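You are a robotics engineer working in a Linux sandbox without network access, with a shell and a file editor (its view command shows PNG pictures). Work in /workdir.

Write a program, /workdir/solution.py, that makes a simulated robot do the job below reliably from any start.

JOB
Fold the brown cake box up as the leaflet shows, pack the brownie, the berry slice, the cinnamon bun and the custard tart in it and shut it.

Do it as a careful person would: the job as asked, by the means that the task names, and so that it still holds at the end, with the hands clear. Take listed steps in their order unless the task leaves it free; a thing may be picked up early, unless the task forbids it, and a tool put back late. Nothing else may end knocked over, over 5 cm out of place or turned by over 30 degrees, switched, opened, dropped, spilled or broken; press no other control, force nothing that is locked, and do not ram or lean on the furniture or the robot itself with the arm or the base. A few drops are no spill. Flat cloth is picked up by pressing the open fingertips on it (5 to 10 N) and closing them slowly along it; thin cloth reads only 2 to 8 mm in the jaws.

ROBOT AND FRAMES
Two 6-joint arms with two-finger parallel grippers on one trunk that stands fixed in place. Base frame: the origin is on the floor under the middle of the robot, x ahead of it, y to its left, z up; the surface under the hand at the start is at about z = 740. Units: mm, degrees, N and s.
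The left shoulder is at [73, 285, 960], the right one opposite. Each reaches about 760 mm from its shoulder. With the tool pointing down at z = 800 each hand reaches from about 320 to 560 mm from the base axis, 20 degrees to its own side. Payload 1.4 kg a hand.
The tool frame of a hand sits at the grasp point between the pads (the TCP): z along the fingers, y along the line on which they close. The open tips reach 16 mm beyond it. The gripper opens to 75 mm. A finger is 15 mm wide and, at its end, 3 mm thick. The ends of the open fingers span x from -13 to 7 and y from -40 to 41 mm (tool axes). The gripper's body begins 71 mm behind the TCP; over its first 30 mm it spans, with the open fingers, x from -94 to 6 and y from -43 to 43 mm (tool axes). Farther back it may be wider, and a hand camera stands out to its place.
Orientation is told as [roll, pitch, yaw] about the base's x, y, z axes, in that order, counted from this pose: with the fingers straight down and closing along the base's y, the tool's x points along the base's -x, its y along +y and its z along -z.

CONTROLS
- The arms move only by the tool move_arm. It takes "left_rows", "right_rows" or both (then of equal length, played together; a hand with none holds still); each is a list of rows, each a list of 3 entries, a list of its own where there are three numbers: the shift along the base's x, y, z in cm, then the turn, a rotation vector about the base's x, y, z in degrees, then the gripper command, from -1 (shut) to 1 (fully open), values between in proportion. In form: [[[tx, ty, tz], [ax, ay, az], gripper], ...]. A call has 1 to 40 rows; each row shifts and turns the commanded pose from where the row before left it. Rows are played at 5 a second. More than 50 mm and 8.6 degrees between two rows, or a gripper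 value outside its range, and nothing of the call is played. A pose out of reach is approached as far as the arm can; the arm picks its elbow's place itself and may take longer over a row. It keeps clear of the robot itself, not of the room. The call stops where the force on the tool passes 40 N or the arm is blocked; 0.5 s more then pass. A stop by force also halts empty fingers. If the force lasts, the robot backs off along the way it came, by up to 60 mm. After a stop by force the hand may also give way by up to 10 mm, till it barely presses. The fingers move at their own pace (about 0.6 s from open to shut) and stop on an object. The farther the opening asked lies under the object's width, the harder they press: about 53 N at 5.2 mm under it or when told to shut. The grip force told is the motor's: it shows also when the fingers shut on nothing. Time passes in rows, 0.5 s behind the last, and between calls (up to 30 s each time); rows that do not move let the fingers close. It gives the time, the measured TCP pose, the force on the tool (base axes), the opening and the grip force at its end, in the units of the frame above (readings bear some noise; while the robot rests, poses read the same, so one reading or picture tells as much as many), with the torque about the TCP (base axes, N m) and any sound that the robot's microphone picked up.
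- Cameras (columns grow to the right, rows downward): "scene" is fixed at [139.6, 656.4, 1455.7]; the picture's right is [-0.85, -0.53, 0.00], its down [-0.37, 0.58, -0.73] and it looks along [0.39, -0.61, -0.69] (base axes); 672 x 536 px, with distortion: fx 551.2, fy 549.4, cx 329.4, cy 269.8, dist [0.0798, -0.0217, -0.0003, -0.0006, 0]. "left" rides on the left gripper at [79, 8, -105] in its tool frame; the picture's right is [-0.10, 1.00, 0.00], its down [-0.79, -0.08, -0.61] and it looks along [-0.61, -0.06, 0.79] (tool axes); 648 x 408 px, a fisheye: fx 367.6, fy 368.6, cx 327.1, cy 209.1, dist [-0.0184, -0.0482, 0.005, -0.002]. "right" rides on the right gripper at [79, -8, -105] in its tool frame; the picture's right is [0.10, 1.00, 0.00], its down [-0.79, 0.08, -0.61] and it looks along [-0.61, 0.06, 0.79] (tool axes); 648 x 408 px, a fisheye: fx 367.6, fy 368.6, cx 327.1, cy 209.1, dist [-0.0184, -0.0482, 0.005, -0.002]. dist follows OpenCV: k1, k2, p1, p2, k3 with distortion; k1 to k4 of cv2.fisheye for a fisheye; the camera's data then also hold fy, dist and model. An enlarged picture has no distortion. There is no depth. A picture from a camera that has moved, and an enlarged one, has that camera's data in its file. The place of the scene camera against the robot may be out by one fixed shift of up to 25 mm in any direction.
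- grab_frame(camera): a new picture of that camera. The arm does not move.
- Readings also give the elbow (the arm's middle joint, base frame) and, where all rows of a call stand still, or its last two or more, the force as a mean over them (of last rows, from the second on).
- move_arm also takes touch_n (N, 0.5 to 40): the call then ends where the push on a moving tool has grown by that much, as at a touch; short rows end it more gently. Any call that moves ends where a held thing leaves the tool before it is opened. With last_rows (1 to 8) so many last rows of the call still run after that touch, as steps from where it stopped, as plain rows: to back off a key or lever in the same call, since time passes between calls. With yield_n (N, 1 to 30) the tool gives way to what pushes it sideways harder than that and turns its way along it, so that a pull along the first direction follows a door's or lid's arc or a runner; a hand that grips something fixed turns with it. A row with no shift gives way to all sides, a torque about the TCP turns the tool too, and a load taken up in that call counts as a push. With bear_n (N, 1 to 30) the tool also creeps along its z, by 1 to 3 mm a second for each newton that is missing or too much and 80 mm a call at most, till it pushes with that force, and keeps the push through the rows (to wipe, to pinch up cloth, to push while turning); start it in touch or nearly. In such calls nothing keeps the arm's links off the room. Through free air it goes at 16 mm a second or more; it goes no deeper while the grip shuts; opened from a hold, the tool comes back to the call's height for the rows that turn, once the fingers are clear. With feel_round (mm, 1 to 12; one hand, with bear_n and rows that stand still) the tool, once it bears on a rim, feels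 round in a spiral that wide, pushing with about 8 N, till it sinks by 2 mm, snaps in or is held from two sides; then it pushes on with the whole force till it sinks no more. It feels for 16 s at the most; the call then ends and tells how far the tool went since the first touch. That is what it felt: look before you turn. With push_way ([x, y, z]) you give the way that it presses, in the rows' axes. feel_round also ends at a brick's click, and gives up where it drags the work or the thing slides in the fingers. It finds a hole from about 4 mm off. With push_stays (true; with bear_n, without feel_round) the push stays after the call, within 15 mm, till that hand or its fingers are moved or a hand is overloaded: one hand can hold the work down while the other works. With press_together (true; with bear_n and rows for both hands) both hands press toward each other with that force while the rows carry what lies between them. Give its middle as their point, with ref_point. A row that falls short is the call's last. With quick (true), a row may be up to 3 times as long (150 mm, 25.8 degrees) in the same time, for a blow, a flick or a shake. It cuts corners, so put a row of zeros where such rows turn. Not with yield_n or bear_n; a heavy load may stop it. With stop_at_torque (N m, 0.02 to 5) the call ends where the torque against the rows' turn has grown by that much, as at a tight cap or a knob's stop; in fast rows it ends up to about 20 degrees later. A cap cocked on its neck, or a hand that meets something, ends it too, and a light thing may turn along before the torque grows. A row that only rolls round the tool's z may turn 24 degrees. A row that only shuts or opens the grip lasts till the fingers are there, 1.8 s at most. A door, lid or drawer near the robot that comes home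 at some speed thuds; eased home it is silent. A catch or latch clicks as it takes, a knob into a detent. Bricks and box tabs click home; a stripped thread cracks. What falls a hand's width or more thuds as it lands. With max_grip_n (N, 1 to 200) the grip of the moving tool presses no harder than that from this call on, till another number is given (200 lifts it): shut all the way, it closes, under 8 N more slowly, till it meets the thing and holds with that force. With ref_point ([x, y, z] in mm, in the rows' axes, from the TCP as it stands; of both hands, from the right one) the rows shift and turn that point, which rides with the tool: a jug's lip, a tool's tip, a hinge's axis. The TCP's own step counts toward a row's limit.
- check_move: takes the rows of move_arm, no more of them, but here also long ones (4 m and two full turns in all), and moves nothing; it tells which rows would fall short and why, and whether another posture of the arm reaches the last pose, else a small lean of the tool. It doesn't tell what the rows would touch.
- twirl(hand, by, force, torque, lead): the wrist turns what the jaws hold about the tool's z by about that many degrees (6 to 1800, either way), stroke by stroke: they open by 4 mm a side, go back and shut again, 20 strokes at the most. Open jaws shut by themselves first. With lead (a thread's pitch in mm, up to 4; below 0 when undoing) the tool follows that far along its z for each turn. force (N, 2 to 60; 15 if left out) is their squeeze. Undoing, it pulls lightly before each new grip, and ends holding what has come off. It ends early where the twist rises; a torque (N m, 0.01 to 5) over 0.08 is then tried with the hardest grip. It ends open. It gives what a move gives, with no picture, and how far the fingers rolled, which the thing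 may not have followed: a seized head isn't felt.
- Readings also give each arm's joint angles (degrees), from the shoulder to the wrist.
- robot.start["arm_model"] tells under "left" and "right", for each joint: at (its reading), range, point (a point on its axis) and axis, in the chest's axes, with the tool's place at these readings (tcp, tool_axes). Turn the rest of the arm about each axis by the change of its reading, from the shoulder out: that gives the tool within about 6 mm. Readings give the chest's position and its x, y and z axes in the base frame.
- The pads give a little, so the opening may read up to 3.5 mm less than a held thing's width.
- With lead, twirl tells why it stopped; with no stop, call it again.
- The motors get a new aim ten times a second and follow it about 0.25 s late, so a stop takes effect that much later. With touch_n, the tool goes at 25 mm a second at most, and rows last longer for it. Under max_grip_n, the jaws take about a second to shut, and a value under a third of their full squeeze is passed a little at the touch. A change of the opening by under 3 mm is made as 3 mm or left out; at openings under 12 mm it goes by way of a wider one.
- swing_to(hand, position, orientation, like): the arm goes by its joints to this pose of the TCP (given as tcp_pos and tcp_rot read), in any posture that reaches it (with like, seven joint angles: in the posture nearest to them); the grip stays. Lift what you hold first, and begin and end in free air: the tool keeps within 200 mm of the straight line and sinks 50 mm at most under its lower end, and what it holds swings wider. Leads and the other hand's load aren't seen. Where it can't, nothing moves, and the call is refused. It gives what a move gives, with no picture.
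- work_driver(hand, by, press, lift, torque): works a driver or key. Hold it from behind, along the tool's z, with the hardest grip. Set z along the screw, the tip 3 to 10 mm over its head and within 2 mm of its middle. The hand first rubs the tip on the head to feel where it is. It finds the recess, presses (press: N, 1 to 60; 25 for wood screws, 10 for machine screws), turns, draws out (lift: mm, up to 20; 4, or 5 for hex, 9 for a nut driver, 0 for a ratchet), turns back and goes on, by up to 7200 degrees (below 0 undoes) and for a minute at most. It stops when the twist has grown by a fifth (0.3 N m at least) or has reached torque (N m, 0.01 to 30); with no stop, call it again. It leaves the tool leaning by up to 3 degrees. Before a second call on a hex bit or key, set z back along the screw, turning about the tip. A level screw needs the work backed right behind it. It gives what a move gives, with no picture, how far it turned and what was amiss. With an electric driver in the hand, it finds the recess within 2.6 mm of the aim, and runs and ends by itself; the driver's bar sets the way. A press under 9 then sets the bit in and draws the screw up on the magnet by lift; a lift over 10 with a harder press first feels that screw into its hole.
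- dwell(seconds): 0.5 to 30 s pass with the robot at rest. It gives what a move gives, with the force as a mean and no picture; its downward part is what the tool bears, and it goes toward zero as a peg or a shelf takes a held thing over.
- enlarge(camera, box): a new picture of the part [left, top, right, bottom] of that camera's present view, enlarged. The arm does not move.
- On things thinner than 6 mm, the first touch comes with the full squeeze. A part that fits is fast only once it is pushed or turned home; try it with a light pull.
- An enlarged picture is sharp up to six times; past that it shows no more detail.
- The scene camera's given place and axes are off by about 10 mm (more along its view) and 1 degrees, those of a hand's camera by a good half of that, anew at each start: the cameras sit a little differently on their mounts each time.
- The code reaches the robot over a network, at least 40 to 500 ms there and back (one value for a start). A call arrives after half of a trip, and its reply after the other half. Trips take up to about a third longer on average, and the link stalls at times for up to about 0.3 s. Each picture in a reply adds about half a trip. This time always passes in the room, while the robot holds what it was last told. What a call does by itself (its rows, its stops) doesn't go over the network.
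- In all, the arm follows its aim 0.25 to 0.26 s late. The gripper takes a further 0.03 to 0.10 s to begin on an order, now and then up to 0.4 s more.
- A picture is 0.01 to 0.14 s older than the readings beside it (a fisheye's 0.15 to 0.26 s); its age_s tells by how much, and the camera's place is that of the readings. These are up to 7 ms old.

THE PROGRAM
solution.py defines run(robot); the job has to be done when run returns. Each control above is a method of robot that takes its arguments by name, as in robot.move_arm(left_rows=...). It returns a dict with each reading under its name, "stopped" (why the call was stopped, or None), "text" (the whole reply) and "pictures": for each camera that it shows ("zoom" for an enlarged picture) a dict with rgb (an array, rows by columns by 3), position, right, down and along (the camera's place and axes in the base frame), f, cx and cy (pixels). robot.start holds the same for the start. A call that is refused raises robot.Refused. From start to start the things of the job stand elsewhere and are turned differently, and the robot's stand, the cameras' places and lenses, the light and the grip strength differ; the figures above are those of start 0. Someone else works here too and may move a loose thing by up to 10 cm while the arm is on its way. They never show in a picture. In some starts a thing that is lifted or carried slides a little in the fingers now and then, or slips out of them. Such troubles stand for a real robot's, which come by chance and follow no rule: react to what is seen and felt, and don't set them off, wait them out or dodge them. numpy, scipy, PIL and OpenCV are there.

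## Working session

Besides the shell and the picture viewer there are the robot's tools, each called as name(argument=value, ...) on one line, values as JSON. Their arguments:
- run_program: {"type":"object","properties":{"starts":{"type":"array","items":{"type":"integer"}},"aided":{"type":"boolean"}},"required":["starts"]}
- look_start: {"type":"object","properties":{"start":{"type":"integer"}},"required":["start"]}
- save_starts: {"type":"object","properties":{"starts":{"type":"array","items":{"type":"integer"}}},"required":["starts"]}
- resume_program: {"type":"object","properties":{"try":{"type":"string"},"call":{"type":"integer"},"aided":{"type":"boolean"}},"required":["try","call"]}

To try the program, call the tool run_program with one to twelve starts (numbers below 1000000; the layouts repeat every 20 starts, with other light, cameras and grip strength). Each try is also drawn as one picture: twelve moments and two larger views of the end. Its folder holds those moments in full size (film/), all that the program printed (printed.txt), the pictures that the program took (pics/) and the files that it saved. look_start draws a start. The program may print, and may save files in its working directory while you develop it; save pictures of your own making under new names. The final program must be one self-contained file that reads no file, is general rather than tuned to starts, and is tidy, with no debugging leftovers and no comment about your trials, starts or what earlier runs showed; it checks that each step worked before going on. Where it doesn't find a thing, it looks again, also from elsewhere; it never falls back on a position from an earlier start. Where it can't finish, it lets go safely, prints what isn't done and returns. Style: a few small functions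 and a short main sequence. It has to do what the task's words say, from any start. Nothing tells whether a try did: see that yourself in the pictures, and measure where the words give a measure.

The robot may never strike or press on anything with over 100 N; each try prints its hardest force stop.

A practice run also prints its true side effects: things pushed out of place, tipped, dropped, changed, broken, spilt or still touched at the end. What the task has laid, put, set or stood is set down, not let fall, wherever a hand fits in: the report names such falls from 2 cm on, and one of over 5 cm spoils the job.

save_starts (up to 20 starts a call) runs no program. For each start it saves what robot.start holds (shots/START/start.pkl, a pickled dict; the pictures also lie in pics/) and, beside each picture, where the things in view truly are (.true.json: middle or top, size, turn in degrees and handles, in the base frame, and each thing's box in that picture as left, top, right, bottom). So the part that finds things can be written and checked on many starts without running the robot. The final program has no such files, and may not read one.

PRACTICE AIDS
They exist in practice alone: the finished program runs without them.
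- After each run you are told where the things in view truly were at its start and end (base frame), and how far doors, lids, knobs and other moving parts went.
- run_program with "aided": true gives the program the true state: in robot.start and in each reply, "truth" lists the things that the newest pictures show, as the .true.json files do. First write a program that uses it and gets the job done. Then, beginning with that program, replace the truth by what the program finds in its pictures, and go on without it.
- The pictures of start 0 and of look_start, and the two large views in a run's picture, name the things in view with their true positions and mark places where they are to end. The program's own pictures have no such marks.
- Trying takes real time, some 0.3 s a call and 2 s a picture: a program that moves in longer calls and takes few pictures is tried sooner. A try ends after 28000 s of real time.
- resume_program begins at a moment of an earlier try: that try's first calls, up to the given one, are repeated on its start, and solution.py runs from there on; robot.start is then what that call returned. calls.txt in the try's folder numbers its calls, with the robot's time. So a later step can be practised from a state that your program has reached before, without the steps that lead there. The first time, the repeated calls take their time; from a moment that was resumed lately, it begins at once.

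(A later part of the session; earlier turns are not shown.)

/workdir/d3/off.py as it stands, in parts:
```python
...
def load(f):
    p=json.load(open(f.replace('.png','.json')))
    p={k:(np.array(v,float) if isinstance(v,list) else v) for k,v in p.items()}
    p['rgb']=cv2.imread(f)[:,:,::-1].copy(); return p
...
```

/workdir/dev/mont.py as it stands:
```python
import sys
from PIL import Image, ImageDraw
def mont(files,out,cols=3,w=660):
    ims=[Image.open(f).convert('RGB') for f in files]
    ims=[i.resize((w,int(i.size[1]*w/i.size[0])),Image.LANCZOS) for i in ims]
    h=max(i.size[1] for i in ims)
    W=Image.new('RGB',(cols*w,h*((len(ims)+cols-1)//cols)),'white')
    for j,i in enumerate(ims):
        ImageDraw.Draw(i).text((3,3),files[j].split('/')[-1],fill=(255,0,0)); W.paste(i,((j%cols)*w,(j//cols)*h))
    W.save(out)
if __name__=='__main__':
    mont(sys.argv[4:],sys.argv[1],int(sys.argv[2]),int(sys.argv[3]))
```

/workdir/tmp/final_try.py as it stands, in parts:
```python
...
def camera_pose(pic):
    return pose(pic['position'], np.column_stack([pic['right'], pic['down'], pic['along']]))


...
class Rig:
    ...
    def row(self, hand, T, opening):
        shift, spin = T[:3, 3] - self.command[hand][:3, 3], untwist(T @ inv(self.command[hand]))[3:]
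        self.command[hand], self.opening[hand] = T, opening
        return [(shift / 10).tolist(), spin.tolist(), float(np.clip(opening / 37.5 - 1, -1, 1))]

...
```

run_program(starts=[300,301,302,303,304,305,306,307,308,309])

```text
start 300: the program ran to its end; ended at 636 s after 296 calls; force stops 1, the hardest at 42 N; side effects: none; picture: runs/094_start300/film.png
truly, at the start (base frame, mm): brown cake box middle [326.0, 50.0, 741.0], turned -36.0 degrees; brownie middle [448.0, -179.0, 759.0], turned -60.0 degrees; brown cake box inside top [327.0, 51.0, 743.0], turned -36.0 degrees; berry slice middle [490.0, -258.0, 759.0], turned -66.0 degrees; cinnamon bun middle [365.0, -223.0, 761.0], turned -43.0 degrees; custard tart middle [407.0, -300.0, 759.0], turned -63.0 degrees; brown cake box front wall middle [258.0, -46.0, 741.0], turned to -0.0 degrees (shut 90.0, open 0.0); brown cake box left side middle [235.0, 115.0, 741.0], turned to 0.0 degrees (shut 90.0, open 0.0); brown cake box left front ear middle [167.0, 20.0, 741.0], turned to -0.0 degrees (shut 90.0, open 0.0); brown cake box wall top middle [241.0, -69.0, 741.0], turned to -0.0 degrees (shut 90.0, open 0.0); brown cake box inner wall middle [224.0, -92.0, 741.0], turned to 0.0 degrees (shut 90.0, open 0.0); brown cake box right side middle [417.0, -16.0, 741.0], turned to 0.0 degrees (shut 90.0, open 0.0); brown cake box right front ear middle [349.0, -111.0, 741.0], turned to -0.0 degrees (shut 90.0, open 0.0); brown cake box back wall middle [395.0, 145.0, 741.0], turned to -0.0 degrees (shut 90.0, open 0.0); brown cake box left back ear middle [304.0, 210.0, 741.0], turned to 0.0 degrees (shut 90.0, open 0.0); brown cake box right back ear middle [485.0, 79.0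, 741.0], turned to 0.0 degrees (shut 90.0, open 0.0)
truly, at the end (base frame, mm): brown cake box middle [374.0, 191.0, 742.0], turned 10.0 degrees; brownie middle [448.0, -179.0, 759.0], turned -60.0 degrees; brown cake box inside top [373.0, 193.0, 743.0], turned 10.0 degrees; berry slice middle [490.0, -258.0, 759.0], turned -66.0 degrees; cinnamon bun middle [365.0, -223.0, 761.0], turned -43.0 degrees; custard tart middle [407.0, -300.0, 759.0], turned -63.0 degrees; brown cake box lid flap middle [316.0, 523.0, 742.0], turned to 0.0 degrees (shut 90.0, open 0.0); brown cake box left lid wing middle [234.0, 403.0, 742.0], turned to 0.2 degrees (shut 90.0, open 0.0); brown cake box lid middle [335.0, 417.0, 741.0], turned to 0.0 degrees (shut 90.0, open 0.0); brown cake box right lid wing middle [434.0, 438.0, 742.0], turned to 0.0 degrees (shut 90.0, open 0.0); brown cake box left back ear middle [262.0, 290.0, 766.0], turned to -1.1 degrees (shut 90.0, open 0.0); brown cake box back wall middle [354.0, 307.0, 741.0], turned to -0.0 degrees (shut 90.0, open 0.0); brown cake box right back ear middle [447.0, 322.0, 766.0], turned to -13.6 degrees (shut 90.0, open 0.0); serving slate middle [428.0, -240.0, 744.0], turned -63.0 degrees; brown cake box left side middle [282.0, 175.0, 766.0], turned to 75.3 degrees (shut 90.0, open 0.0)
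truly, parts that move: brown cake box front wall turns from 90 (shut) to 0 (open) degrees: -0 at the start, -0 to 0.3 on the way, 0 at the end; brown cake box left side turns from 90 (shut) to 0 (open) degrees: 0 at the start, 0 to 134.8 on the way, 75.3 at the end; brown cake box left front ear turns from 90 (shut) to 0 (open) degrees: -0 at the start, -1.2 to 0.2 on the way, -1.2 at the end; brown cake box wall top turns from 90 (shut) to 0 (open) degrees: -0 at the start, -0 to -0 on the way, -0 at the end; brown cake box inner wall turns from 90 (shut) to 0 (open) degrees: 0 at the start, 0 to 0 on the way, -0 at the end; brown cake box right side turns from 90 (shut) to 0 (open) degrees: 0 at the start, 0 to 148.7 on the way, 86.1 at the end; brown cake box right front ear turns from 90 (shut) to 0 (open) degrees: -0 at the start, -23.6 to -0 on the way, -13.3 at the end; brown cake box back wall turns from 90 (shut) to 0 (open) degrees: -0 at the start, -0.3 to 0.9 on the way, -0 at the end
Another try to raise the left side wall: the left hand ran into something.
Another try to fold an ear in: the left hand does not see the box.
Another try to fold an ear in: the left hand does not see the box.
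Another try to fold an ear in: the left hand does not see the box.
Another try to fold an ear in: the left hand does not see the box.
Another try to fold an ear in: the left hand does not see the box.
Another try to fold an ear in: the left hand does not see the box.
Another try to fold an ear in: the left hand does not see the box.
Stopped: could not fold an ear in. Not done: fold the ears in; fold the front wall up and roll the inner wall over; raise the back wall and the lid; fold the wings and the tuck in; pack the cakes; shut the lid.

start 301: the program ran to its end; ended at 1202 s after 569 calls; force stops 0; side effects: none; picture: runs/094_start301/film.png
truly, at the start (base frame, mm): brown cake box middle [342.0, 42.0, 741.0], turned 4.0 degrees; brownie middle [450.0, -200.0, 759.0], turned 31.0 degrees; brown cake box inside top [342.0, 44.0, 743.0], turned 4.0 degrees; berry slice middle [529.0, -158.0, 759.0], turned 25.0 degrees; cinnamon bun middle [495.0, -283.0, 761.0], turned 48.0 degrees; custard tart middle [572.0, -240.0, 759.0], turned 28.0 degrees; brown cake box left side middle [230.0, 34.0, 741.0], turned to -0.0 degrees (shut 90.0, open 0.0); brown cake box left back ear middle [222.0, 151.0, 741.0], turned to 0.0 degrees (shut 90.0, open 0.0); brown cake box back wall middle [334.0, 159.0, 741.0], turned to -0.0 degrees (shut 90.0, open 0.0); brown cake box left front ear middle [239.0, -83.0, 741.0], turned to -0.0 degrees (shut 90.0, open 0.0); brown cake box inner wall middle [355.0, -132.0, 741.0], turned to 0.0 degrees (shut 90.0, open 0.0); brown cake box front wall middle [351.0, -75.0, 741.0], turned to -0.0 degrees (shut 90.0, open 0.0); brown cake box wall top middle [353.0, -104.0, 741.0], turned to -0.0 degrees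 (shut 90.0, open 0.0); brown cake box right side middle [454.0, 50.0, 741.0], turned to 0.0 degrees (shut 90.0, open 0.0); brown cake box right back ear middle [445.0, 167.0, 741.0], turned to 0.0 degrees (shut 90.0, open 0.0); serving slate middle [512.0, -220.0, 744.0], turned 28.0 degrees
truly, at the end (base frame, mm): brown cake box middle [379.0, 89.0, 741.0], turned -27.0 degrees; brown cake box left back ear middle [367.0, 194.0, 767.0], turned to 89.5 degrees (shut 90.0, open 0.0)
truly, parts that move: brown cake box left side turns from 90 (shut) to 0 (open) degrees: -0 at the start, -0 to 132.6 on the way, 89.6 at the end; brown cake box left back ear turns from 90 (shut) to 0 (open) degrees: 0 at the start, 0 to 166.2 on the way, 89.5 at the end; brown cake box back wall turns from 90 (shut) to 0 (open) degrees: -0 at the start, -1.8 to 90.5 on the way, 87.7 at the end; brown cake box left front ear turns from 90 (shut) to 0 (open) degrees: -0 at the start, -0 to 165.2 on the way, 89.6 at the end; brown cake box inner wall turns from 90 (shut) to 0 (open) degrees: 0 at the start, 0 to 108.1 on the way, 94.7 at the end; brown cake box front wall turns from 90 (shut) to 0 (open) degrees: -0 at the start, -0 to 90.7 on the way, 89.5 at the end; brown cake box wall top turns from 90 (shut) to 0 (open) degrees: -0 at the start, -0 to 98 on the way, 84.4 at the end; brown cake box right side turns from 90 (shut) to 0 (open) degrees: 0 at the start, 0 to 149.2 on the way, 89.6 at the end
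The box is folded, packed and shut.

start 302: the program ran to its end; ended at 1265 s after 603 calls; force stops 0; side effects: none; picture: runs/094_start302/film.png
truly, at the start (base frame, mm): brown cake box middle [469.0, 113.0, 741.0], turned 15.0 degrees; brownie middle [667.0, -244.0, 759.0], turned 168.0 degrees; brown cake box inside top [469.0, 115.0, 743.0], turned 15.0 degrees; berry slice middle [581.0, -223.0, 759.0], turned 162.0 degrees; cinnamon bun middle [690.0, -153.0, 761.0], turned -175.0 degrees; custard tart middle [604.0, -133.0, 759.0], turned 165.0 degrees; brown cake box left side middle [361.0, 84.0, 741.0], turned to 0.0 degrees (shut 90.0, open 0.0); brown cake box left back ear middle [331.0, 196.0, 741.0], turned to 0.0 degrees (shut 90.0, open 0.0); brown cake box left front ear middle [392.0, -30.0, 741.0], turned to -0.0 degrees (shut 90.0, open 0.0); brown cake box back wall middle [439.0, 226.0, 741.0], turned to -0.0 degrees (shut 90.0, open 0.0); brown cake box front wall middle [500.0, 0.0, 741.0], turned to -0.0 degrees (shut 90.0, open 0.0); brown cake box wall top middle [508.0, -28.0, 741.0], turned to -0.0 degrees (shut 90.0, open 0.0); brown cake box left lid wing middle [310.0, 311.0, 741.0], turned to 0.0 degrees (shut 90.0, open 0.0); brown cake box inner wall middle [515.0, -55.0, 741.0], turned to 0.0 degrees (shut 90.0, open 0.0); brown cake box right side middle [578.0, 143.0, 741.0], turned to 0.0 degrees (shut 90.0, open 0.0); brown cake box lid middle [409.0, 334.0, 741.0], turned to 0.0 degrees (shut 90.0, open 0.0)
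truly, at the end (base frame, mm): brown cake box left back ear middle [368.0, 187.0, 767.0], turned to 89.5 degrees (shut 90.0, open 0.0)
truly, parts that move: brown cake box left side turns from 90 (shut) to 0 (open) degrees: 0 at the start, 0 to 134.7 on the way, 90 at the end; brown cake box left back ear turns from 90 (shut) to 0 (open) degrees: 0 at the start, -1 to 166.2 on the way, 89.5 at the end; brown cake box left front ear turns from 90 (shut) to 0 (open) degrees: -0 at the start, -1 to 163.2 on the way, 89.6 at the end; brown cake box back wall turns from 90 (shut) to 0 (open) degrees: -0 at the start, -1 to 90.5 on the way, 87.7 at the end; brown cake box front wall turns from 90 (shut) to 0 (open) degrees: -0 at the start, -0 to 90.9 on the way, 89.5 at the end; brown cake box wall top turns from 90 (shut) to 0 (open) degrees: -0 at the start, -0 to 98.1 on the way, 84.3 at the end; brown cake box left lid wing turns from 90 (shut) to 0 (open) degrees: 0 at the start, 0 to 172 on the way, 96.1 at the end; brown cake box inner wall turns from 90 (shut) to 0 (open) degrees: 0 at the start, 0 to 109.7 on the way, 94.9 at the end
Another try to pack a cake: the brownie is not where it was.
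The box is folded, packed and shut.

start 303: the program ran to its end; ended at 1205 s after 588 calls; force stops 0; side effects: none; picture: runs/094_start303/film.png
truly, at the start (base frame, mm): brown cake box middle [283.0, -35.0, 741.0], turned -13.0 degrees; brownie middle [447.0, -247.0, 759.0], turned -48.0 degrees; brown cake box inside top [284.0, -34.0, 743.0], turned -13.0 degrees; berry slice middle [503.0, -316.0, 759.0], turned -54.0 degrees; cinnamon bun middle [374.0, -307.0, 761.0], turned -31.0 degrees; custard tart middle [430.0, -374.0, 759.0], turned -51.0 degrees; brown cake box left side middle [174.0, -11.0, 741.0], turned to 0.0 degrees (shut 90.0, open 0.0); brown cake box front wall middle [258.0, -150.0, 741.0], turned to -0.0 degrees (shut 90.0, open 0.0); brown cake box right side middle [393.0, -60.0, 741.0], turned to 0.0 degrees (shut 90.0, open 0.0); brown cake box back wall middle [309.0, 79.0, 741.0], turned to -0.0 degrees (shut 90.0, open 0.0); brown cake box wall top middle [251.0, -178.0, 741.0], turned to -0.0 degrees (shut 90.0, open 0.0); serving slate middle [439.0, -311.0, 744.0], turned -51.0 degrees; brown cake box left front ear middle [148.0, -125.0, 741.0], turned to -0.0 degrees (shut 90.0, open 0.0); brown cake box right front ear middle [367.0, -174.0, 741.0], turned to -0.0 degrees (shut 90.0, open 0.0); brown cake box left back ear middle [200.0, 103.0, 741.0], turned to 0.0 degrees (shut 90.0, open 0.0); brown cake box inner wall middle [245.0, -206.0, 741.0], turned to 0.0 degrees (shut 90.0, open 0.0)
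truly, at the end (base frame, mm): serving slate middle [439.0, -311.0, 744.0], turned -51.0 degrees; brown cake box left back ear middle [376.0, 193.0, 767.0], turned to 89.5 degrees (shut 90.0, open 0.0)
truly, parts that move: brown cake box left side turns from 90 (shut) to 0 (open) degrees: 0 at the start, 0 to 132.7 on the way, 89.6 at the end; brown cake box front wall turns from 90 (shut) to 0 (open) degrees: -0 at the start, -0 to 90.6 on the way, 89.5 at the end; brown cake box right side turns from 90 (shut) to 0 (open) degrees: 0 at the start, 0 to 149.5 on the way, 89.6 at the end; brown cake box back wall turns from 90 (shut) to 0 (open) degrees: -0 at the start, -1 to 90.5 on the way, 87.7 at the end; brown cake box wall top turns from 90 (shut) to 0 (open) degrees: -0 at the start, -0 to 98 on the way, 85.2 at the end; brown cake box left front ear turns from 90 (shut) to 0 (open) degrees: -0 at the start, -0 to 165.1 on the way, 89.6 at the end; brown cake box right front ear turns from 90 (shut) to 0 (open) degrees: -0 at the start, -25.4 to 164.4 on the way, 89.6 at the end; brown cake box left back ear turns from 90 (shut) to 0 (open) degrees: 0 at the start, 0 to 165.6 on the way, 89.5 at the end
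The box is folded, packed and shut.

start 304: the program ran to its end; ended at 1231 s after 544 calls; force stops 0; side effects: none; picture: runs/094_start304/film.png
truly, at the start (base frame, mm): brown cake box middle [300.0, 149.0, 741.0], turned 22.0 degrees; brownie middle [419.0, -92.0, 759.0], turned -3.0 degrees; brown cake box inside top [299.0, 151.0, 743.0], turned 22.0 degrees; berry slice middle [508.0, -101.0, 759.0], turned -9.0 degrees; cinnamon bun middle [410.0, -186.0, 761.0], turned 14.0 degrees; custard tart middle [498.0, -193.0, 759.0], turned -6.0 degrees; brown cake box front wall middle [344.0, 40.0, 741.0], turned to -0.0 degrees (shut 90.0, open 0.0); brown cake box wall top middle [354.0, 13.0, 741.0], turned to -0.0 degrees (shut 90.0, open 0.0); brown cake box left side middle [196.0, 107.0, 741.0], turned to 0.0 degrees (shut 90.0, open 0.0); brown cake box left front ear middle [240.0, -2.0, 741.0], turned to -0.0 degrees (shut 90.0, open 0.0); brown cake box inner wall middle [365.0, -13.0, 741.0], turned to -0.0 degrees (shut 90.0, open 0.0); brown cake box right side middle [404.0, 191.0, 741.0], turned to 0.0 degrees (shut 90.0, open 0.0); brown cake box right front ear middle [448.0, 81.0, 741.0], turned to -0.0 degrees (shut 90.0, open 0.0); serving slate middle [459.0, -143.0, 744.0], turned -6.0 degrees; brown cake box back wall middle [257.0, 258.0, 741.0], turned to -0.0 degrees (shut 90.0, open 0.0); brown cake box left back ear middle [153.0, 216.0, 741.0], turned to 0.0 degrees (shut 90.0, open 0.0)
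truly, at the end (base frame, mm): brown cake box inside top [382.0, 136.0, 743.0], turned 6.0 degrees; brown cake box left back ear middle [315.0, 217.0, 767.0], turned to 89.6 degrees (shut 90.0, open 0.0); brown cake box back wall middle [372.0, 227.0, 767.0], turned to 87.7 degrees (shut 90.0, open 0.0)
truly, parts that move: brown cake box front wall turns from 90 (shut) to 0 (open) degrees: -0 at the start, -0 to 90.7 on the way, 89.5 at the end; brown cake box wall top turns from 90 (shut) to 0 (open) degrees: -0 at the start, -0 to 97.4 on the way, 82.7 at the end; brown cake box left side turns from 90 (shut) to 0 (open) degrees: 0 at the start, 0 to 129 on the way, 89.6 at the end; brown cake box left front ear turns from 90 (shut) to 0 (open) degrees: -0 at the start, -0 to 163.8 on the way, 89.6 at the end; brown cake box inner wall turns from 90 (shut) to 0 (open) degrees: -0 at the start, -0 to 109 on the way, 96.4 at the end; brown cake box right side turns from 90 (shut) to 0 (open) degrees: 0 at the start, 0 to 148.5 on the way, 89.6 at the end; brown cake box right front ear turns from 90 (shut) to 0 (open) degrees: -0 at the start, -23.2 to 162.7 on the way, 89.6 at the end; brown cake box back wall turns from 90 (shut) to 0 (open) degrees: -0 at the start, -1.9 to 90.5 on the way, 87.7 at the end
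The box is folded, packed and shut.

start 305: the program ran to its end; ended at 1459 s after 628 calls; force stops 1, the hardest at 40 N; side effects: none; picture: runs/094_start305/film.png
truly, at the start (base frame, mm): brown cake box middle [423.0, 240.0, 741.0], turned 2.0 degrees; brownie middle [516.0, -66.0, 759.0], turned -34.0 degrees; brown cake box inside top [423.0, 242.0, 743.0], turned 2.0 degrees; berry slice middle [587.0, -119.0, 759.0], turned -40.0 degrees; cinnamon bun middle [459.0, -141.0, 761.0], turned -17.0 degrees; custard tart middle [530.0, -193.0, 759.0], turned -37.0 degrees; brown cake box left side middle [311.0, 237.0, 741.0], turned to 0.0 degrees (shut 90.0, open 0.0); brown cake box front wall middle [427.0, 123.0, 741.0], turned to -0.0 degrees (shut 90.0, open 0.0); brown cake box left front ear middle [315.0, 120.0, 741.0], turned to -0.0 degrees (shut 90.0, open 0.0); brown cake box wall top middle [427.0, 94.0, 741.0], turned to -0.0 degrees (shut 90.0, open 0.0); brown cake box left back ear middle [308.0, 354.0, 741.0], turned to 0.0 degrees (shut 90.0, open 0.0); brown cake box back wall middle [420.0, 358.0, 741.0], turned to -0.0 degrees (shut 90.0, open 0.0); brown cake box inner wall middle [428.0, 66.0, 741.0], turned to 0.0 degrees (shut 90.0, open 0.0); brown cake box right side middle [535.0, 243.0, 741.0], turned to 0.0 degrees (shut 90.0, open 0.0); brown cake box right front ear middle [538.0, 126.0, 741.0], turned to -0.0 degrees (shut 90.0, open 0.0); brown cake box right back ear middle [532.0, 360.0, 741.0], turned to 0.0 degrees (shut 90.0, open 0.0)
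truly, at the end (base frame, mm): 
truly, parts that move: brown cake box left side turns from 90 (shut) to 0 (open) degrees: 0 at the start, 0 to 129.5 on the way, 89.6 at the end; brown cake box front wall turns from 90 (shut) to 0 (open) degrees: -0 at the start, -0 to 90.6 on the way, 89.5 at the end; brown cake box left front ear turns from 90 (shut) to 0 (open) degrees: -0 at the start, -0 to 164.6 on the way, 89.6 at the end; brown cake box wall top turns from 90 (shut) to 0 (open) degrees: -0 at the start, -0 to 98.2 on the way, 83.3 at the end; brown cake box left back ear turns from 90 (shut) to 0 (open) degrees: 0 at the start, 0 to 162.9 on the way, 89.5 at the end; brown cake box back wall turns from 90 (shut) to 0 (open) degrees: -0 at the start, -1.5 to 90.5 on the way, 87.7 at the end; brown cake box inner wall turns from 90 (shut) to 0 (open) degrees: 0 at the start, 0 to 109.2 on the way, 95.8 at the end; brown cake box right side turns from 90 (shut) to 0 (open) degrees: 0 at the start, 0 to 149.3 on the way, 89.6 at the end
Another try to raise the right side wall: the left hand ran into something.
The box is folded, packed and shut.

start 306: the program ran to its end; ended at 1517 s after 604 calls; force stops 1, the hardest at 40 N; side effects: none; picture: runs/094_start306/film.png
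truly, at the start (base frame, mm): brown cake box middle [374.0, 293.0, 741.0], turned -22.0 degrees; brownie middle [354.0, -113.0, 759.0], turned 72.0 degrees; brown cake box inside top [375.0, 295.0, 743.0], turned -22.0 degrees; berry slice middle [384.0, -29.0, 759.0], turned 66.0 degrees; cinnamon bun middle [442.0, -145.0, 761.0], turned 89.0 degrees; custard tart middle [471.0, -62.0, 759.0], turned 69.0 degrees; brown cake box front wall middle [330.0, 185.0, 741.0], turned to -0.0 degrees (shut 90.0, open 0.0); brown cake box left side middle [270.0, 336.0, 741.0], turned to 0.0 degrees (shut 90.0, open 0.0); brown cake box wall top middle [319.0, 158.0, 741.0], turned to -0.0 degrees (shut 90.0, open 0.0); brown cake box right side middle [478.0, 251.0, 741.0], turned to 0.0 degrees (shut 90.0, open 0.0); brown cake box left front ear middle [226.0, 227.0, 741.0], turned to -0.0 degrees (shut 90.0, open 0.0); brown cake box inner wall middle [309.0, 132.0, 741.0], turned to 0.0 degrees (shut 90.0, open 0.0); brown cake box right front ear middle [434.0, 142.0, 741.0], turned to -0.0 degrees (shut 90.0, open 0.0); brown cake box back wall middle [418.0, 402.0, 741.0], turned to -0.0 degrees (shut 90.0, open 0.0); brown cake box left back ear middle [314.0, 444.0, 741.0], turned to 0.0 degrees (shut 90.0, open 0.0); brown cake box right back ear middle [522.0, 360.0, 741.0], turned to 0.0 degrees (shut 90.0, open 0.0)
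truly, at the end (base frame, mm): brown cake box left back ear middle [330.0, 233.0, 767.0], turned to 89.5 degrees (shut 90.0, open 0.0); brown cake box back wall middle [387.0, 242.0, 767.0], turned to 87.7 degrees (shut 90.0, open 0.0)
truly, parts that move: brown cake box front wall turns from 90 (shut) to 0 (open) degrees: -0 at the start, -0 to 90.6 on the way, 89.5 at the end; brown cake box left side turns from 90 (shut) to 0 (open) degrees: 0 at the start, 0 to 132.5 on the way, 89.7 at the end; brown cake box wall top turns from 90 (shut) to 0 (open) degrees: -0 at the start, -0 to 98.2 on the way, 84.1 at the end; brown cake box right side turns from 90 (shut) to 0 (open) degrees: 0 at the start, 0 to 149.3 on the way, 89.6 at the end; brown cake box left front ear turns from 90 (shut) to 0 (open) degrees: -0 at the start, -0 to 162.2 on the way, 89.6 at the end; brown cake box inner wall turns from 90 (shut) to 0 (open) degrees: 0 at the start, 0 to 107.2 on the way, 95.1 at the end; brown cake box right front ear turns from 90 (shut) to 0 (open) degrees: -0 at the start, -25.4 to 163.9 on the way, 89.6 at the end; brown cake box back wall turns from 90 (shut) to 0 (open) degrees: -0 at the start, -1.4 to 90.5 on the way, 87.7 at the end
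Another try to raise the right side wall: the left hand ran into something.
The box is folded, packed and shut.

start 307: the program ran to its end; ended at 1444 s after 592 calls; force stops 1, the hardest at 42 N; side effects: none; picture: runs/094_start307/film.png
truly, at the start (base frame, mm): brown cake box middle [458.0, 45.0, 741.0], turned -2.0 degrees; brownie middle [534.0, -316.0, 759.0], turned -176.0 degrees; brown cake box inside top [458.0, 47.0, 743.0], turned -2.0 degrees; berry slice middle [445.0, -317.0, 759.0], turned 178.0 degrees; cinnamon bun middle [533.0, -222.0, 761.0], turned -159.0 degrees; custard tart middle [445.0, -224.0, 759.0], turned -179.0 degrees; brown cake box left side middle [346.0, 49.0, 741.0], turned to 0.0 degrees (shut 90.0, open 0.0); brown cake box left front ear middle [343.0, -69.0, 741.0], turned to -0.0 degrees (shut 90.0, open 0.0); brown cake box left back ear middle [350.0, 165.0, 741.0], turned to 0.0 degrees (shut 90.0, open 0.0); brown cake box front wall middle [455.0, -72.0, 741.0], turned to -0.0 degrees (shut 90.0, open 0.0); brown cake box back wall middle [462.0, 163.0, 741.0], turned to -0.0 degrees (shut 90.0, open 0.0); brown cake box wall top middle [454.0, -101.0, 741.0], turned to -0.0 degrees (shut 90.0, open 0.0); brown cake box inner wall middle [453.0, -129.0, 741.0], turned to 0.0 degrees (shut 90.0, open 0.0); brown cake box left lid wing middle [363.0, 281.0, 741.0], turned to 0.0 degrees (shut 90.0, open 0.0); brown cake box right side middle [570.0, 42.0, 741.0], turned to 0.0 degrees (shut 90.0, open 0.0); brown cake box lid middle [465.0, 275.0, 741.0], turned to 0.0 degrees (shut 90.0, open 0.0)
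truly, at the end (base frame, mm): brown cake box left back ear middle [367.0, 194.0, 767.0], turned to 89.5 degrees (shut 90.0, open 0.0); serving slate middle [489.0, -270.0, 744.0], turned -179.0 degrees
truly, parts that move: brown cake box left side turns from 90 (shut) to 0 (open) degrees: 0 at the start, 0 to 129.2 on the way, 89.6 at the end; brown cake box left front ear turns from 90 (shut) to 0 (open) degrees: -0 at the start, -0 to 163 on the way, 89.6 at the end; brown cake box left back ear turns from 90 (shut) to 0 (open) degrees: 0 at the start, 0 to 162.9 on the way, 89.5 at the end; brown cake box front wall turns from 90 (shut) to 0 (open) degrees: -0 at the start, -0 to 90.6 on the way, 89.5 at the end; brown cake box back wall turns from 90 (shut) to 0 (open) degrees: -0 at the start, -1.5 to 90.5 on the way, 87.7 at the end; brown cake box wall top turns from 90 (shut) to 0 (open) degrees: -0 at the start, -0 to 96.9 on the way, 83.7 at the end; brown cake box inner wall turns from 90 (shut) to 0 (open) degrees: 0 at the start, 0 to 108.7 on the way, 95.5 at the end; brown cake box left lid wing turns from 90 (shut) to 0 (open) degrees: 0 at the start, 0 to 172 on the way, 97.2 at the end
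Another try to raise the right side wall: the left hand ran into something.
The box is folded, packed and shut.

start 308: the program ran to its end; ended at 1388 s after 601 calls; force stops 0; side effects: none; picture: runs/094_start308/film.png
truly, at the start (base frame, mm): brown cake box middle [421.0, 246.0, 741.0], turned -10.0 degrees; brownie middle [485.0, -137.0, 759.0], turned -7.0 degrees; brown cake box inside top [421.0, 247.0, 743.0], turned -10.0 degrees; berry slice middle [573.0, -152.0, 759.0], turned -13.0 degrees; cinnamon bun middle [469.0, -230.0, 761.0], turned 10.0 degrees; custard tart middle [556.0, -244.0, 759.0], turned -10.0 degrees; brown cake box left front ear middle [289.0, 150.0, 741.0], turned to -0.0 degrees (shut 90.0, open 0.0); brown cake box wall top middle [394.0, 102.0, 741.0], turned to -0.0 degrees (shut 90.0, open 0.0); brown cake box inner wall middle [389.0, 74.0, 741.0], turned to 0.0 degrees (shut 90.0, open 0.0); brown cake box front wall middle [400.0, 130.0, 741.0], turned to -0.0 degrees (shut 90.0, open 0.0); brown cake box left side middle [311.0, 266.0, 741.0], turned to 0.0 degrees (shut 90.0, open 0.0); brown cake box right front ear middle [510.0, 110.0, 741.0], turned to -0.0 degrees (shut 90.0, open 0.0); brown cake box right side middle [531.0, 225.0, 741.0], turned to 0.0 degrees (shut 90.0, open 0.0); brown cake box left back ear middle [332.0, 381.0, 741.0], turned to 0.0 degrees (shut 90.0, open 0.0); brown cake box back wall middle [442.0, 361.0, 741.0], turned to -0.0 degrees (shut 90.0, open 0.0); brown cake box right back ear middle [552.0, 340.0, 741.0], turned to 0.0 degrees (shut 90.0, open 0.0)
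truly, at the end (base frame, mm): brown cake box left back ear middle [358.0, 189.0, 767.0], turned to 89.5 degrees (shut 90.0, open 0.0)
truly, parts that move: brown cake box left front ear turns from 90 (shut) to 0 (open) degrees: -0 at the start, -0 to 164.7 on the way, 89.6 at the end; brown cake box wall top turns from 90 (shut) to 0 (open) degrees: -0 at the start, -0 to 97.4 on the way, 84.9 at the end; brown cake box inner wall turns from 90 (shut) to 0 (open) degrees: 0 at the start, 0 to 108.4 on the way, 94.2 at the end; brown cake box front wall turns from 90 (shut) to 0 (open) degrees: -0 at the start, -0 to 90.6 on the way, 89.5 at the end; brown cake box left side turns from 90 (shut) to 0 (open) degrees: 0 at the start, -0.1 to 127.6 on the way, 89.6 at the end; brown cake box right front ear turns from 90 (shut) to 0 (open) degrees: -0 at the start, -24.7 to 162.4 on the way, 89.6 at the end; brown cake box right side turns from 90 (shut) to 0 (open) degrees: 0 at the start, 0 to 149.1 on the way, 89.6 at the end; brown cake box left back ear turns from 90 (shut) to 0 (open) degrees: 0 at the start, 0 to 163.6 on the way, 89.5 at the end
The box is folded, packed and shut.

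start 309: the program ran to its end; ended at 1265 s after 596 calls; force stops 1, the hardest at 41 N; side effects: none; picture: runs/094_start309/film.png
truly, at the start (base frame, mm): brown cake box middle [364.0, 199.0, 741.0], turned 18.0 degrees; brownie middle [397.0, -235.0, 759.0], turned -59.0 degrees; brown cake box inside top [363.0, 201.0, 743.0], turned 18.0 degrees; berry slice middle [439.0, -313.0, 759.0], turned -65.0 degrees; cinnamon bun middle [314.0, -279.0, 761.0], turned -42.0 degrees; custard tart middle [356.0, -356.0, 759.0], turned -62.0 degrees; brown cake box left front ear middle [294.0, 53.0, 741.0], turned to -0.0 degrees (shut 90.0, open 0.0); brown cake box front wall middle [400.0, 88.0, 741.0], turned to -0.0 degrees (shut 90.0, open 0.0); brown cake box wall top middle [409.0, 61.0, 741.0], turned to -0.0 degrees (shut 90.0, open 0.0); brown cake box left side middle [257.0, 164.0, 741.0], turned to 0.0 degrees (shut 90.0, open 0.0); brown cake box inner wall middle [418.0, 34.0, 741.0], turned to 0.0 degrees (shut 90.0, open 0.0); brown cake box right front ear middle [507.0, 123.0, 741.0], turned to -0.0 degrees (shut 90.0, open 0.0); brown cake box right side middle [470.0, 234.0, 741.0], turned to 0.0 degrees (shut 90.0, open 0.0); brown cake box left back ear middle [221.0, 275.0, 741.0], turned to 0.0 degrees (shut 90.0, open 0.0); serving slate middle [377.0, -296.0, 744.0], turned -62.0 degrees; brown cake box back wall middle [327.0, 311.0, 741.0], turned to -0.0 degrees (shut 90.0, open 0.0)
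truly, at the end (base frame, mm): serving slate middle [377.0, -296.0, 744.0], turned -62.0 degrees
truly, parts that move: brown cake box left front ear turns from 90 (shut) to 0 (open) degrees: -0 at the start, -2.3 to 163.5 on the way, 89.6 at the end; brown cake box front wall turns from 90 (shut) to 0 (open) degrees: -0 at the start, -0 to 90.7 on the way, 89.5 at the end; brown cake box wall top turns from 90 (shut) to 0 (open) degrees: -0 at the start, -0 to 98.2 on the way, 83.2 at the end; brown cake box left side turns from 90 (shut) to 0 (open) degrees: 0 at the start, 0 to 135.6 on the way, 89.7 at the end; brown cake box inner wall turns from 90 (shut) to 0 (open) degrees: 0 at the start, 0 to 109.7 on the way, 95.9 at the end; brown cake box right front ear turns from 90 (shut) to 0 (open) degrees: -0 at the start, -24.1 to 162.2 on the way, 89.6 at the end; brown cake box right side turns from 90 (shut) to 0 (open) degrees: 0 at the start, 0 to 149 on the way, 89.6 at the end; brown cake box left back ear turns from 90 (shut) to 0 (open) degrees: 0 at the start, -2.3 to 165.7 on the way, 89.5 at the end
Another try to raise the left side wall: the left hand ran into something.
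The box is folded, packed and shut.
```

```bash
cd /workdir; ls runs/094_start301 runs/094_start301/film; ls runs/094_start301/pics | tail -22 | tr '\n' ' '; echo; ls runs/094_start300/pics | tail -30 | tr '\n' ' '
```

```text
runs/094_start301:
calls.txt
film
film.png
pics
printed.txt
solution.py

runs/094_start301/film:
00_0s.png
01_47s.png
02_82s.png
03_128s.png
04_184s.png
05_276s.png
06_388s.png
07_538s.png
08_748s.png
09_877s.png
10_1028s.png
11_1202s.png
554_right.json 554_right.png 556_right.json 556_right.png 559_right.json 559_right.png 573_right.json 573_right.png 576_right.json 576_right.png 579_right.json 579_right.png 593_right.json 593_right.png 595_right.json 595_right.png 598_left.json 598_left.png 608_right.json 608_right.png 624_left.json 624_left.png 
299_left.json 299_left.png 302_left.json 302_left.png 305_left.json 305_left.png 307_left.json 307_left.png 310_left.json 310_left.png 313_left.json 313_left.png 316_left.json 316_left.png 318_left.json 318_left.png 321_left.json 321_left.png 324_left.json 324_left.png 327_left.json 327_left.png 329_left.json 329_left.png 332_left.json 332_left.png 335_left.json 335_left.png 338_left.json 338_left.png 
```

View /workdir/runs/094_start301/film.png

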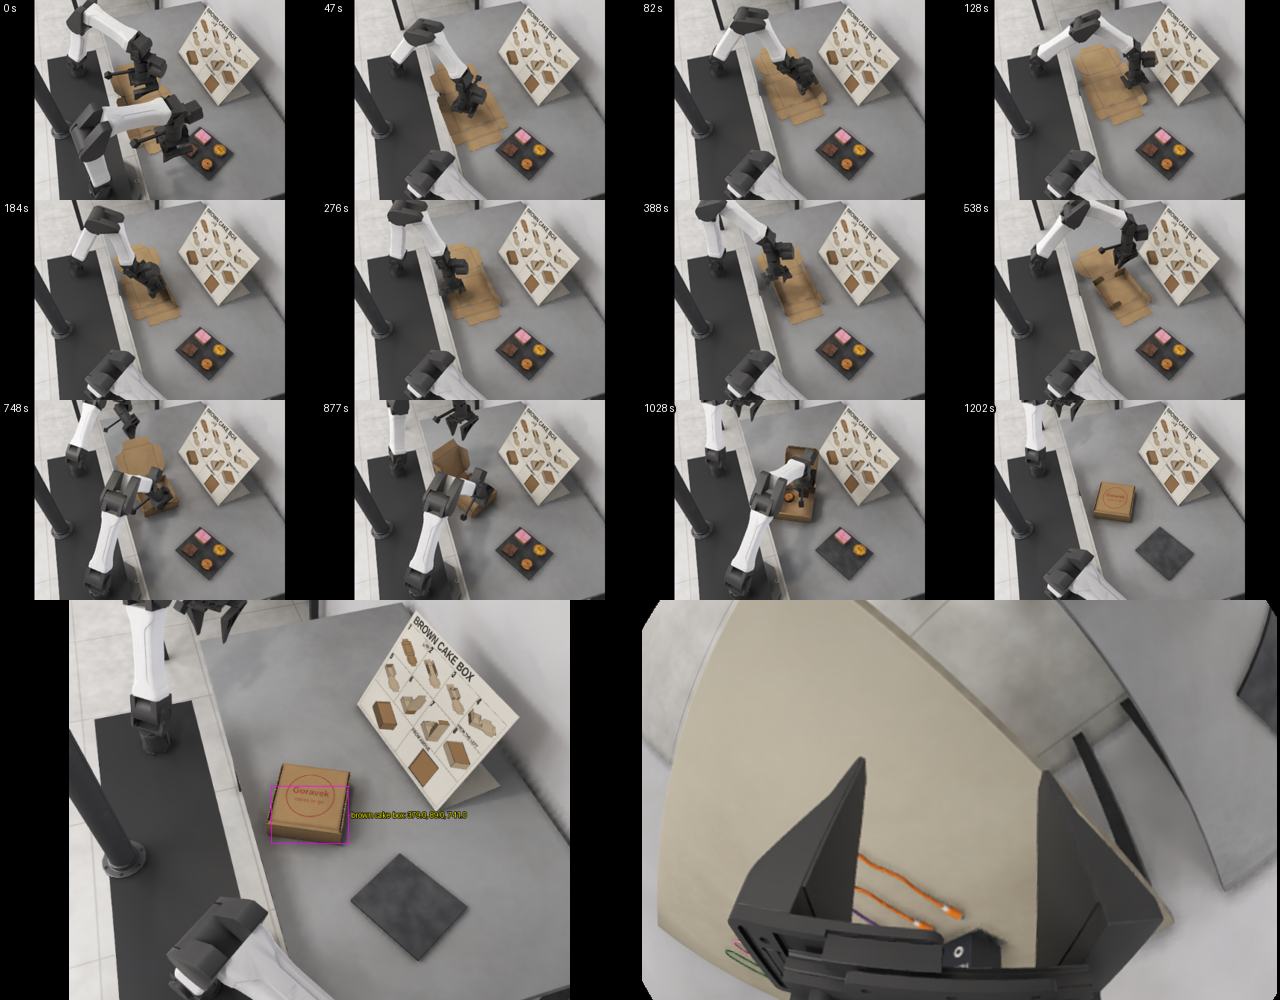

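```bash
cd /workdir && cat > tmp/verify.py <<'EOF'
import sys,glob,json,cv2,numpy as np
tiles=[]
for d in sorted(glob.glob('runs/'+sys.argv[1])):
    P=sorted(glob.glob(d+'/pics/*.png'),key=lambda f:int(f.split('/')[-1].split('_')[0]))
    def high(f):
        j=json.load(open(f[:-3]+'json')); return 'right' in f and j['position'][2]>1040 and j['position'][1]>-60
    R=[f for f in P if high(f)]; row=[]
    for f in (R[-1] if R else P[-1],P[-1]):
        im=cv2.imread(f); b=cv2.blur(((im[...,2].astype(int)-im[...,0])>0.3*im.mean(2)).astype(np.float32),(151,151)); y,x=np.unravel_index(b.argmax(),b.shape)
        y=np.clip(y,150,258); x=np.clip(x,190,458); row.append(cv2.resize(im[y-150:y+150,x-190:x+190] if row else im[:380,84:564],(250,198),interpolation=cv2.INTER_AREA))
    t=np.hstack(row); cv2.putText(t,d.split('start')[1],(3,14),0,0.55,(0,255,255),2); tiles.append(t)
while len(tiles)%3: tiles.append(np.zeros_like(tiles[0]))
cv2.imwrite('tmp/v.png',np.vstack([np.hstack(tiles[i:i+3]) for i in range(0,len(tiles),3)]))
EOF
python3 tmp/verify.py '094_start30[1-9]'; python3 dev/mont.py tmp/m.png 2 640 runs/094_start300/pics/{329,332,335,338}_left.png
```

```text
(no output)
```

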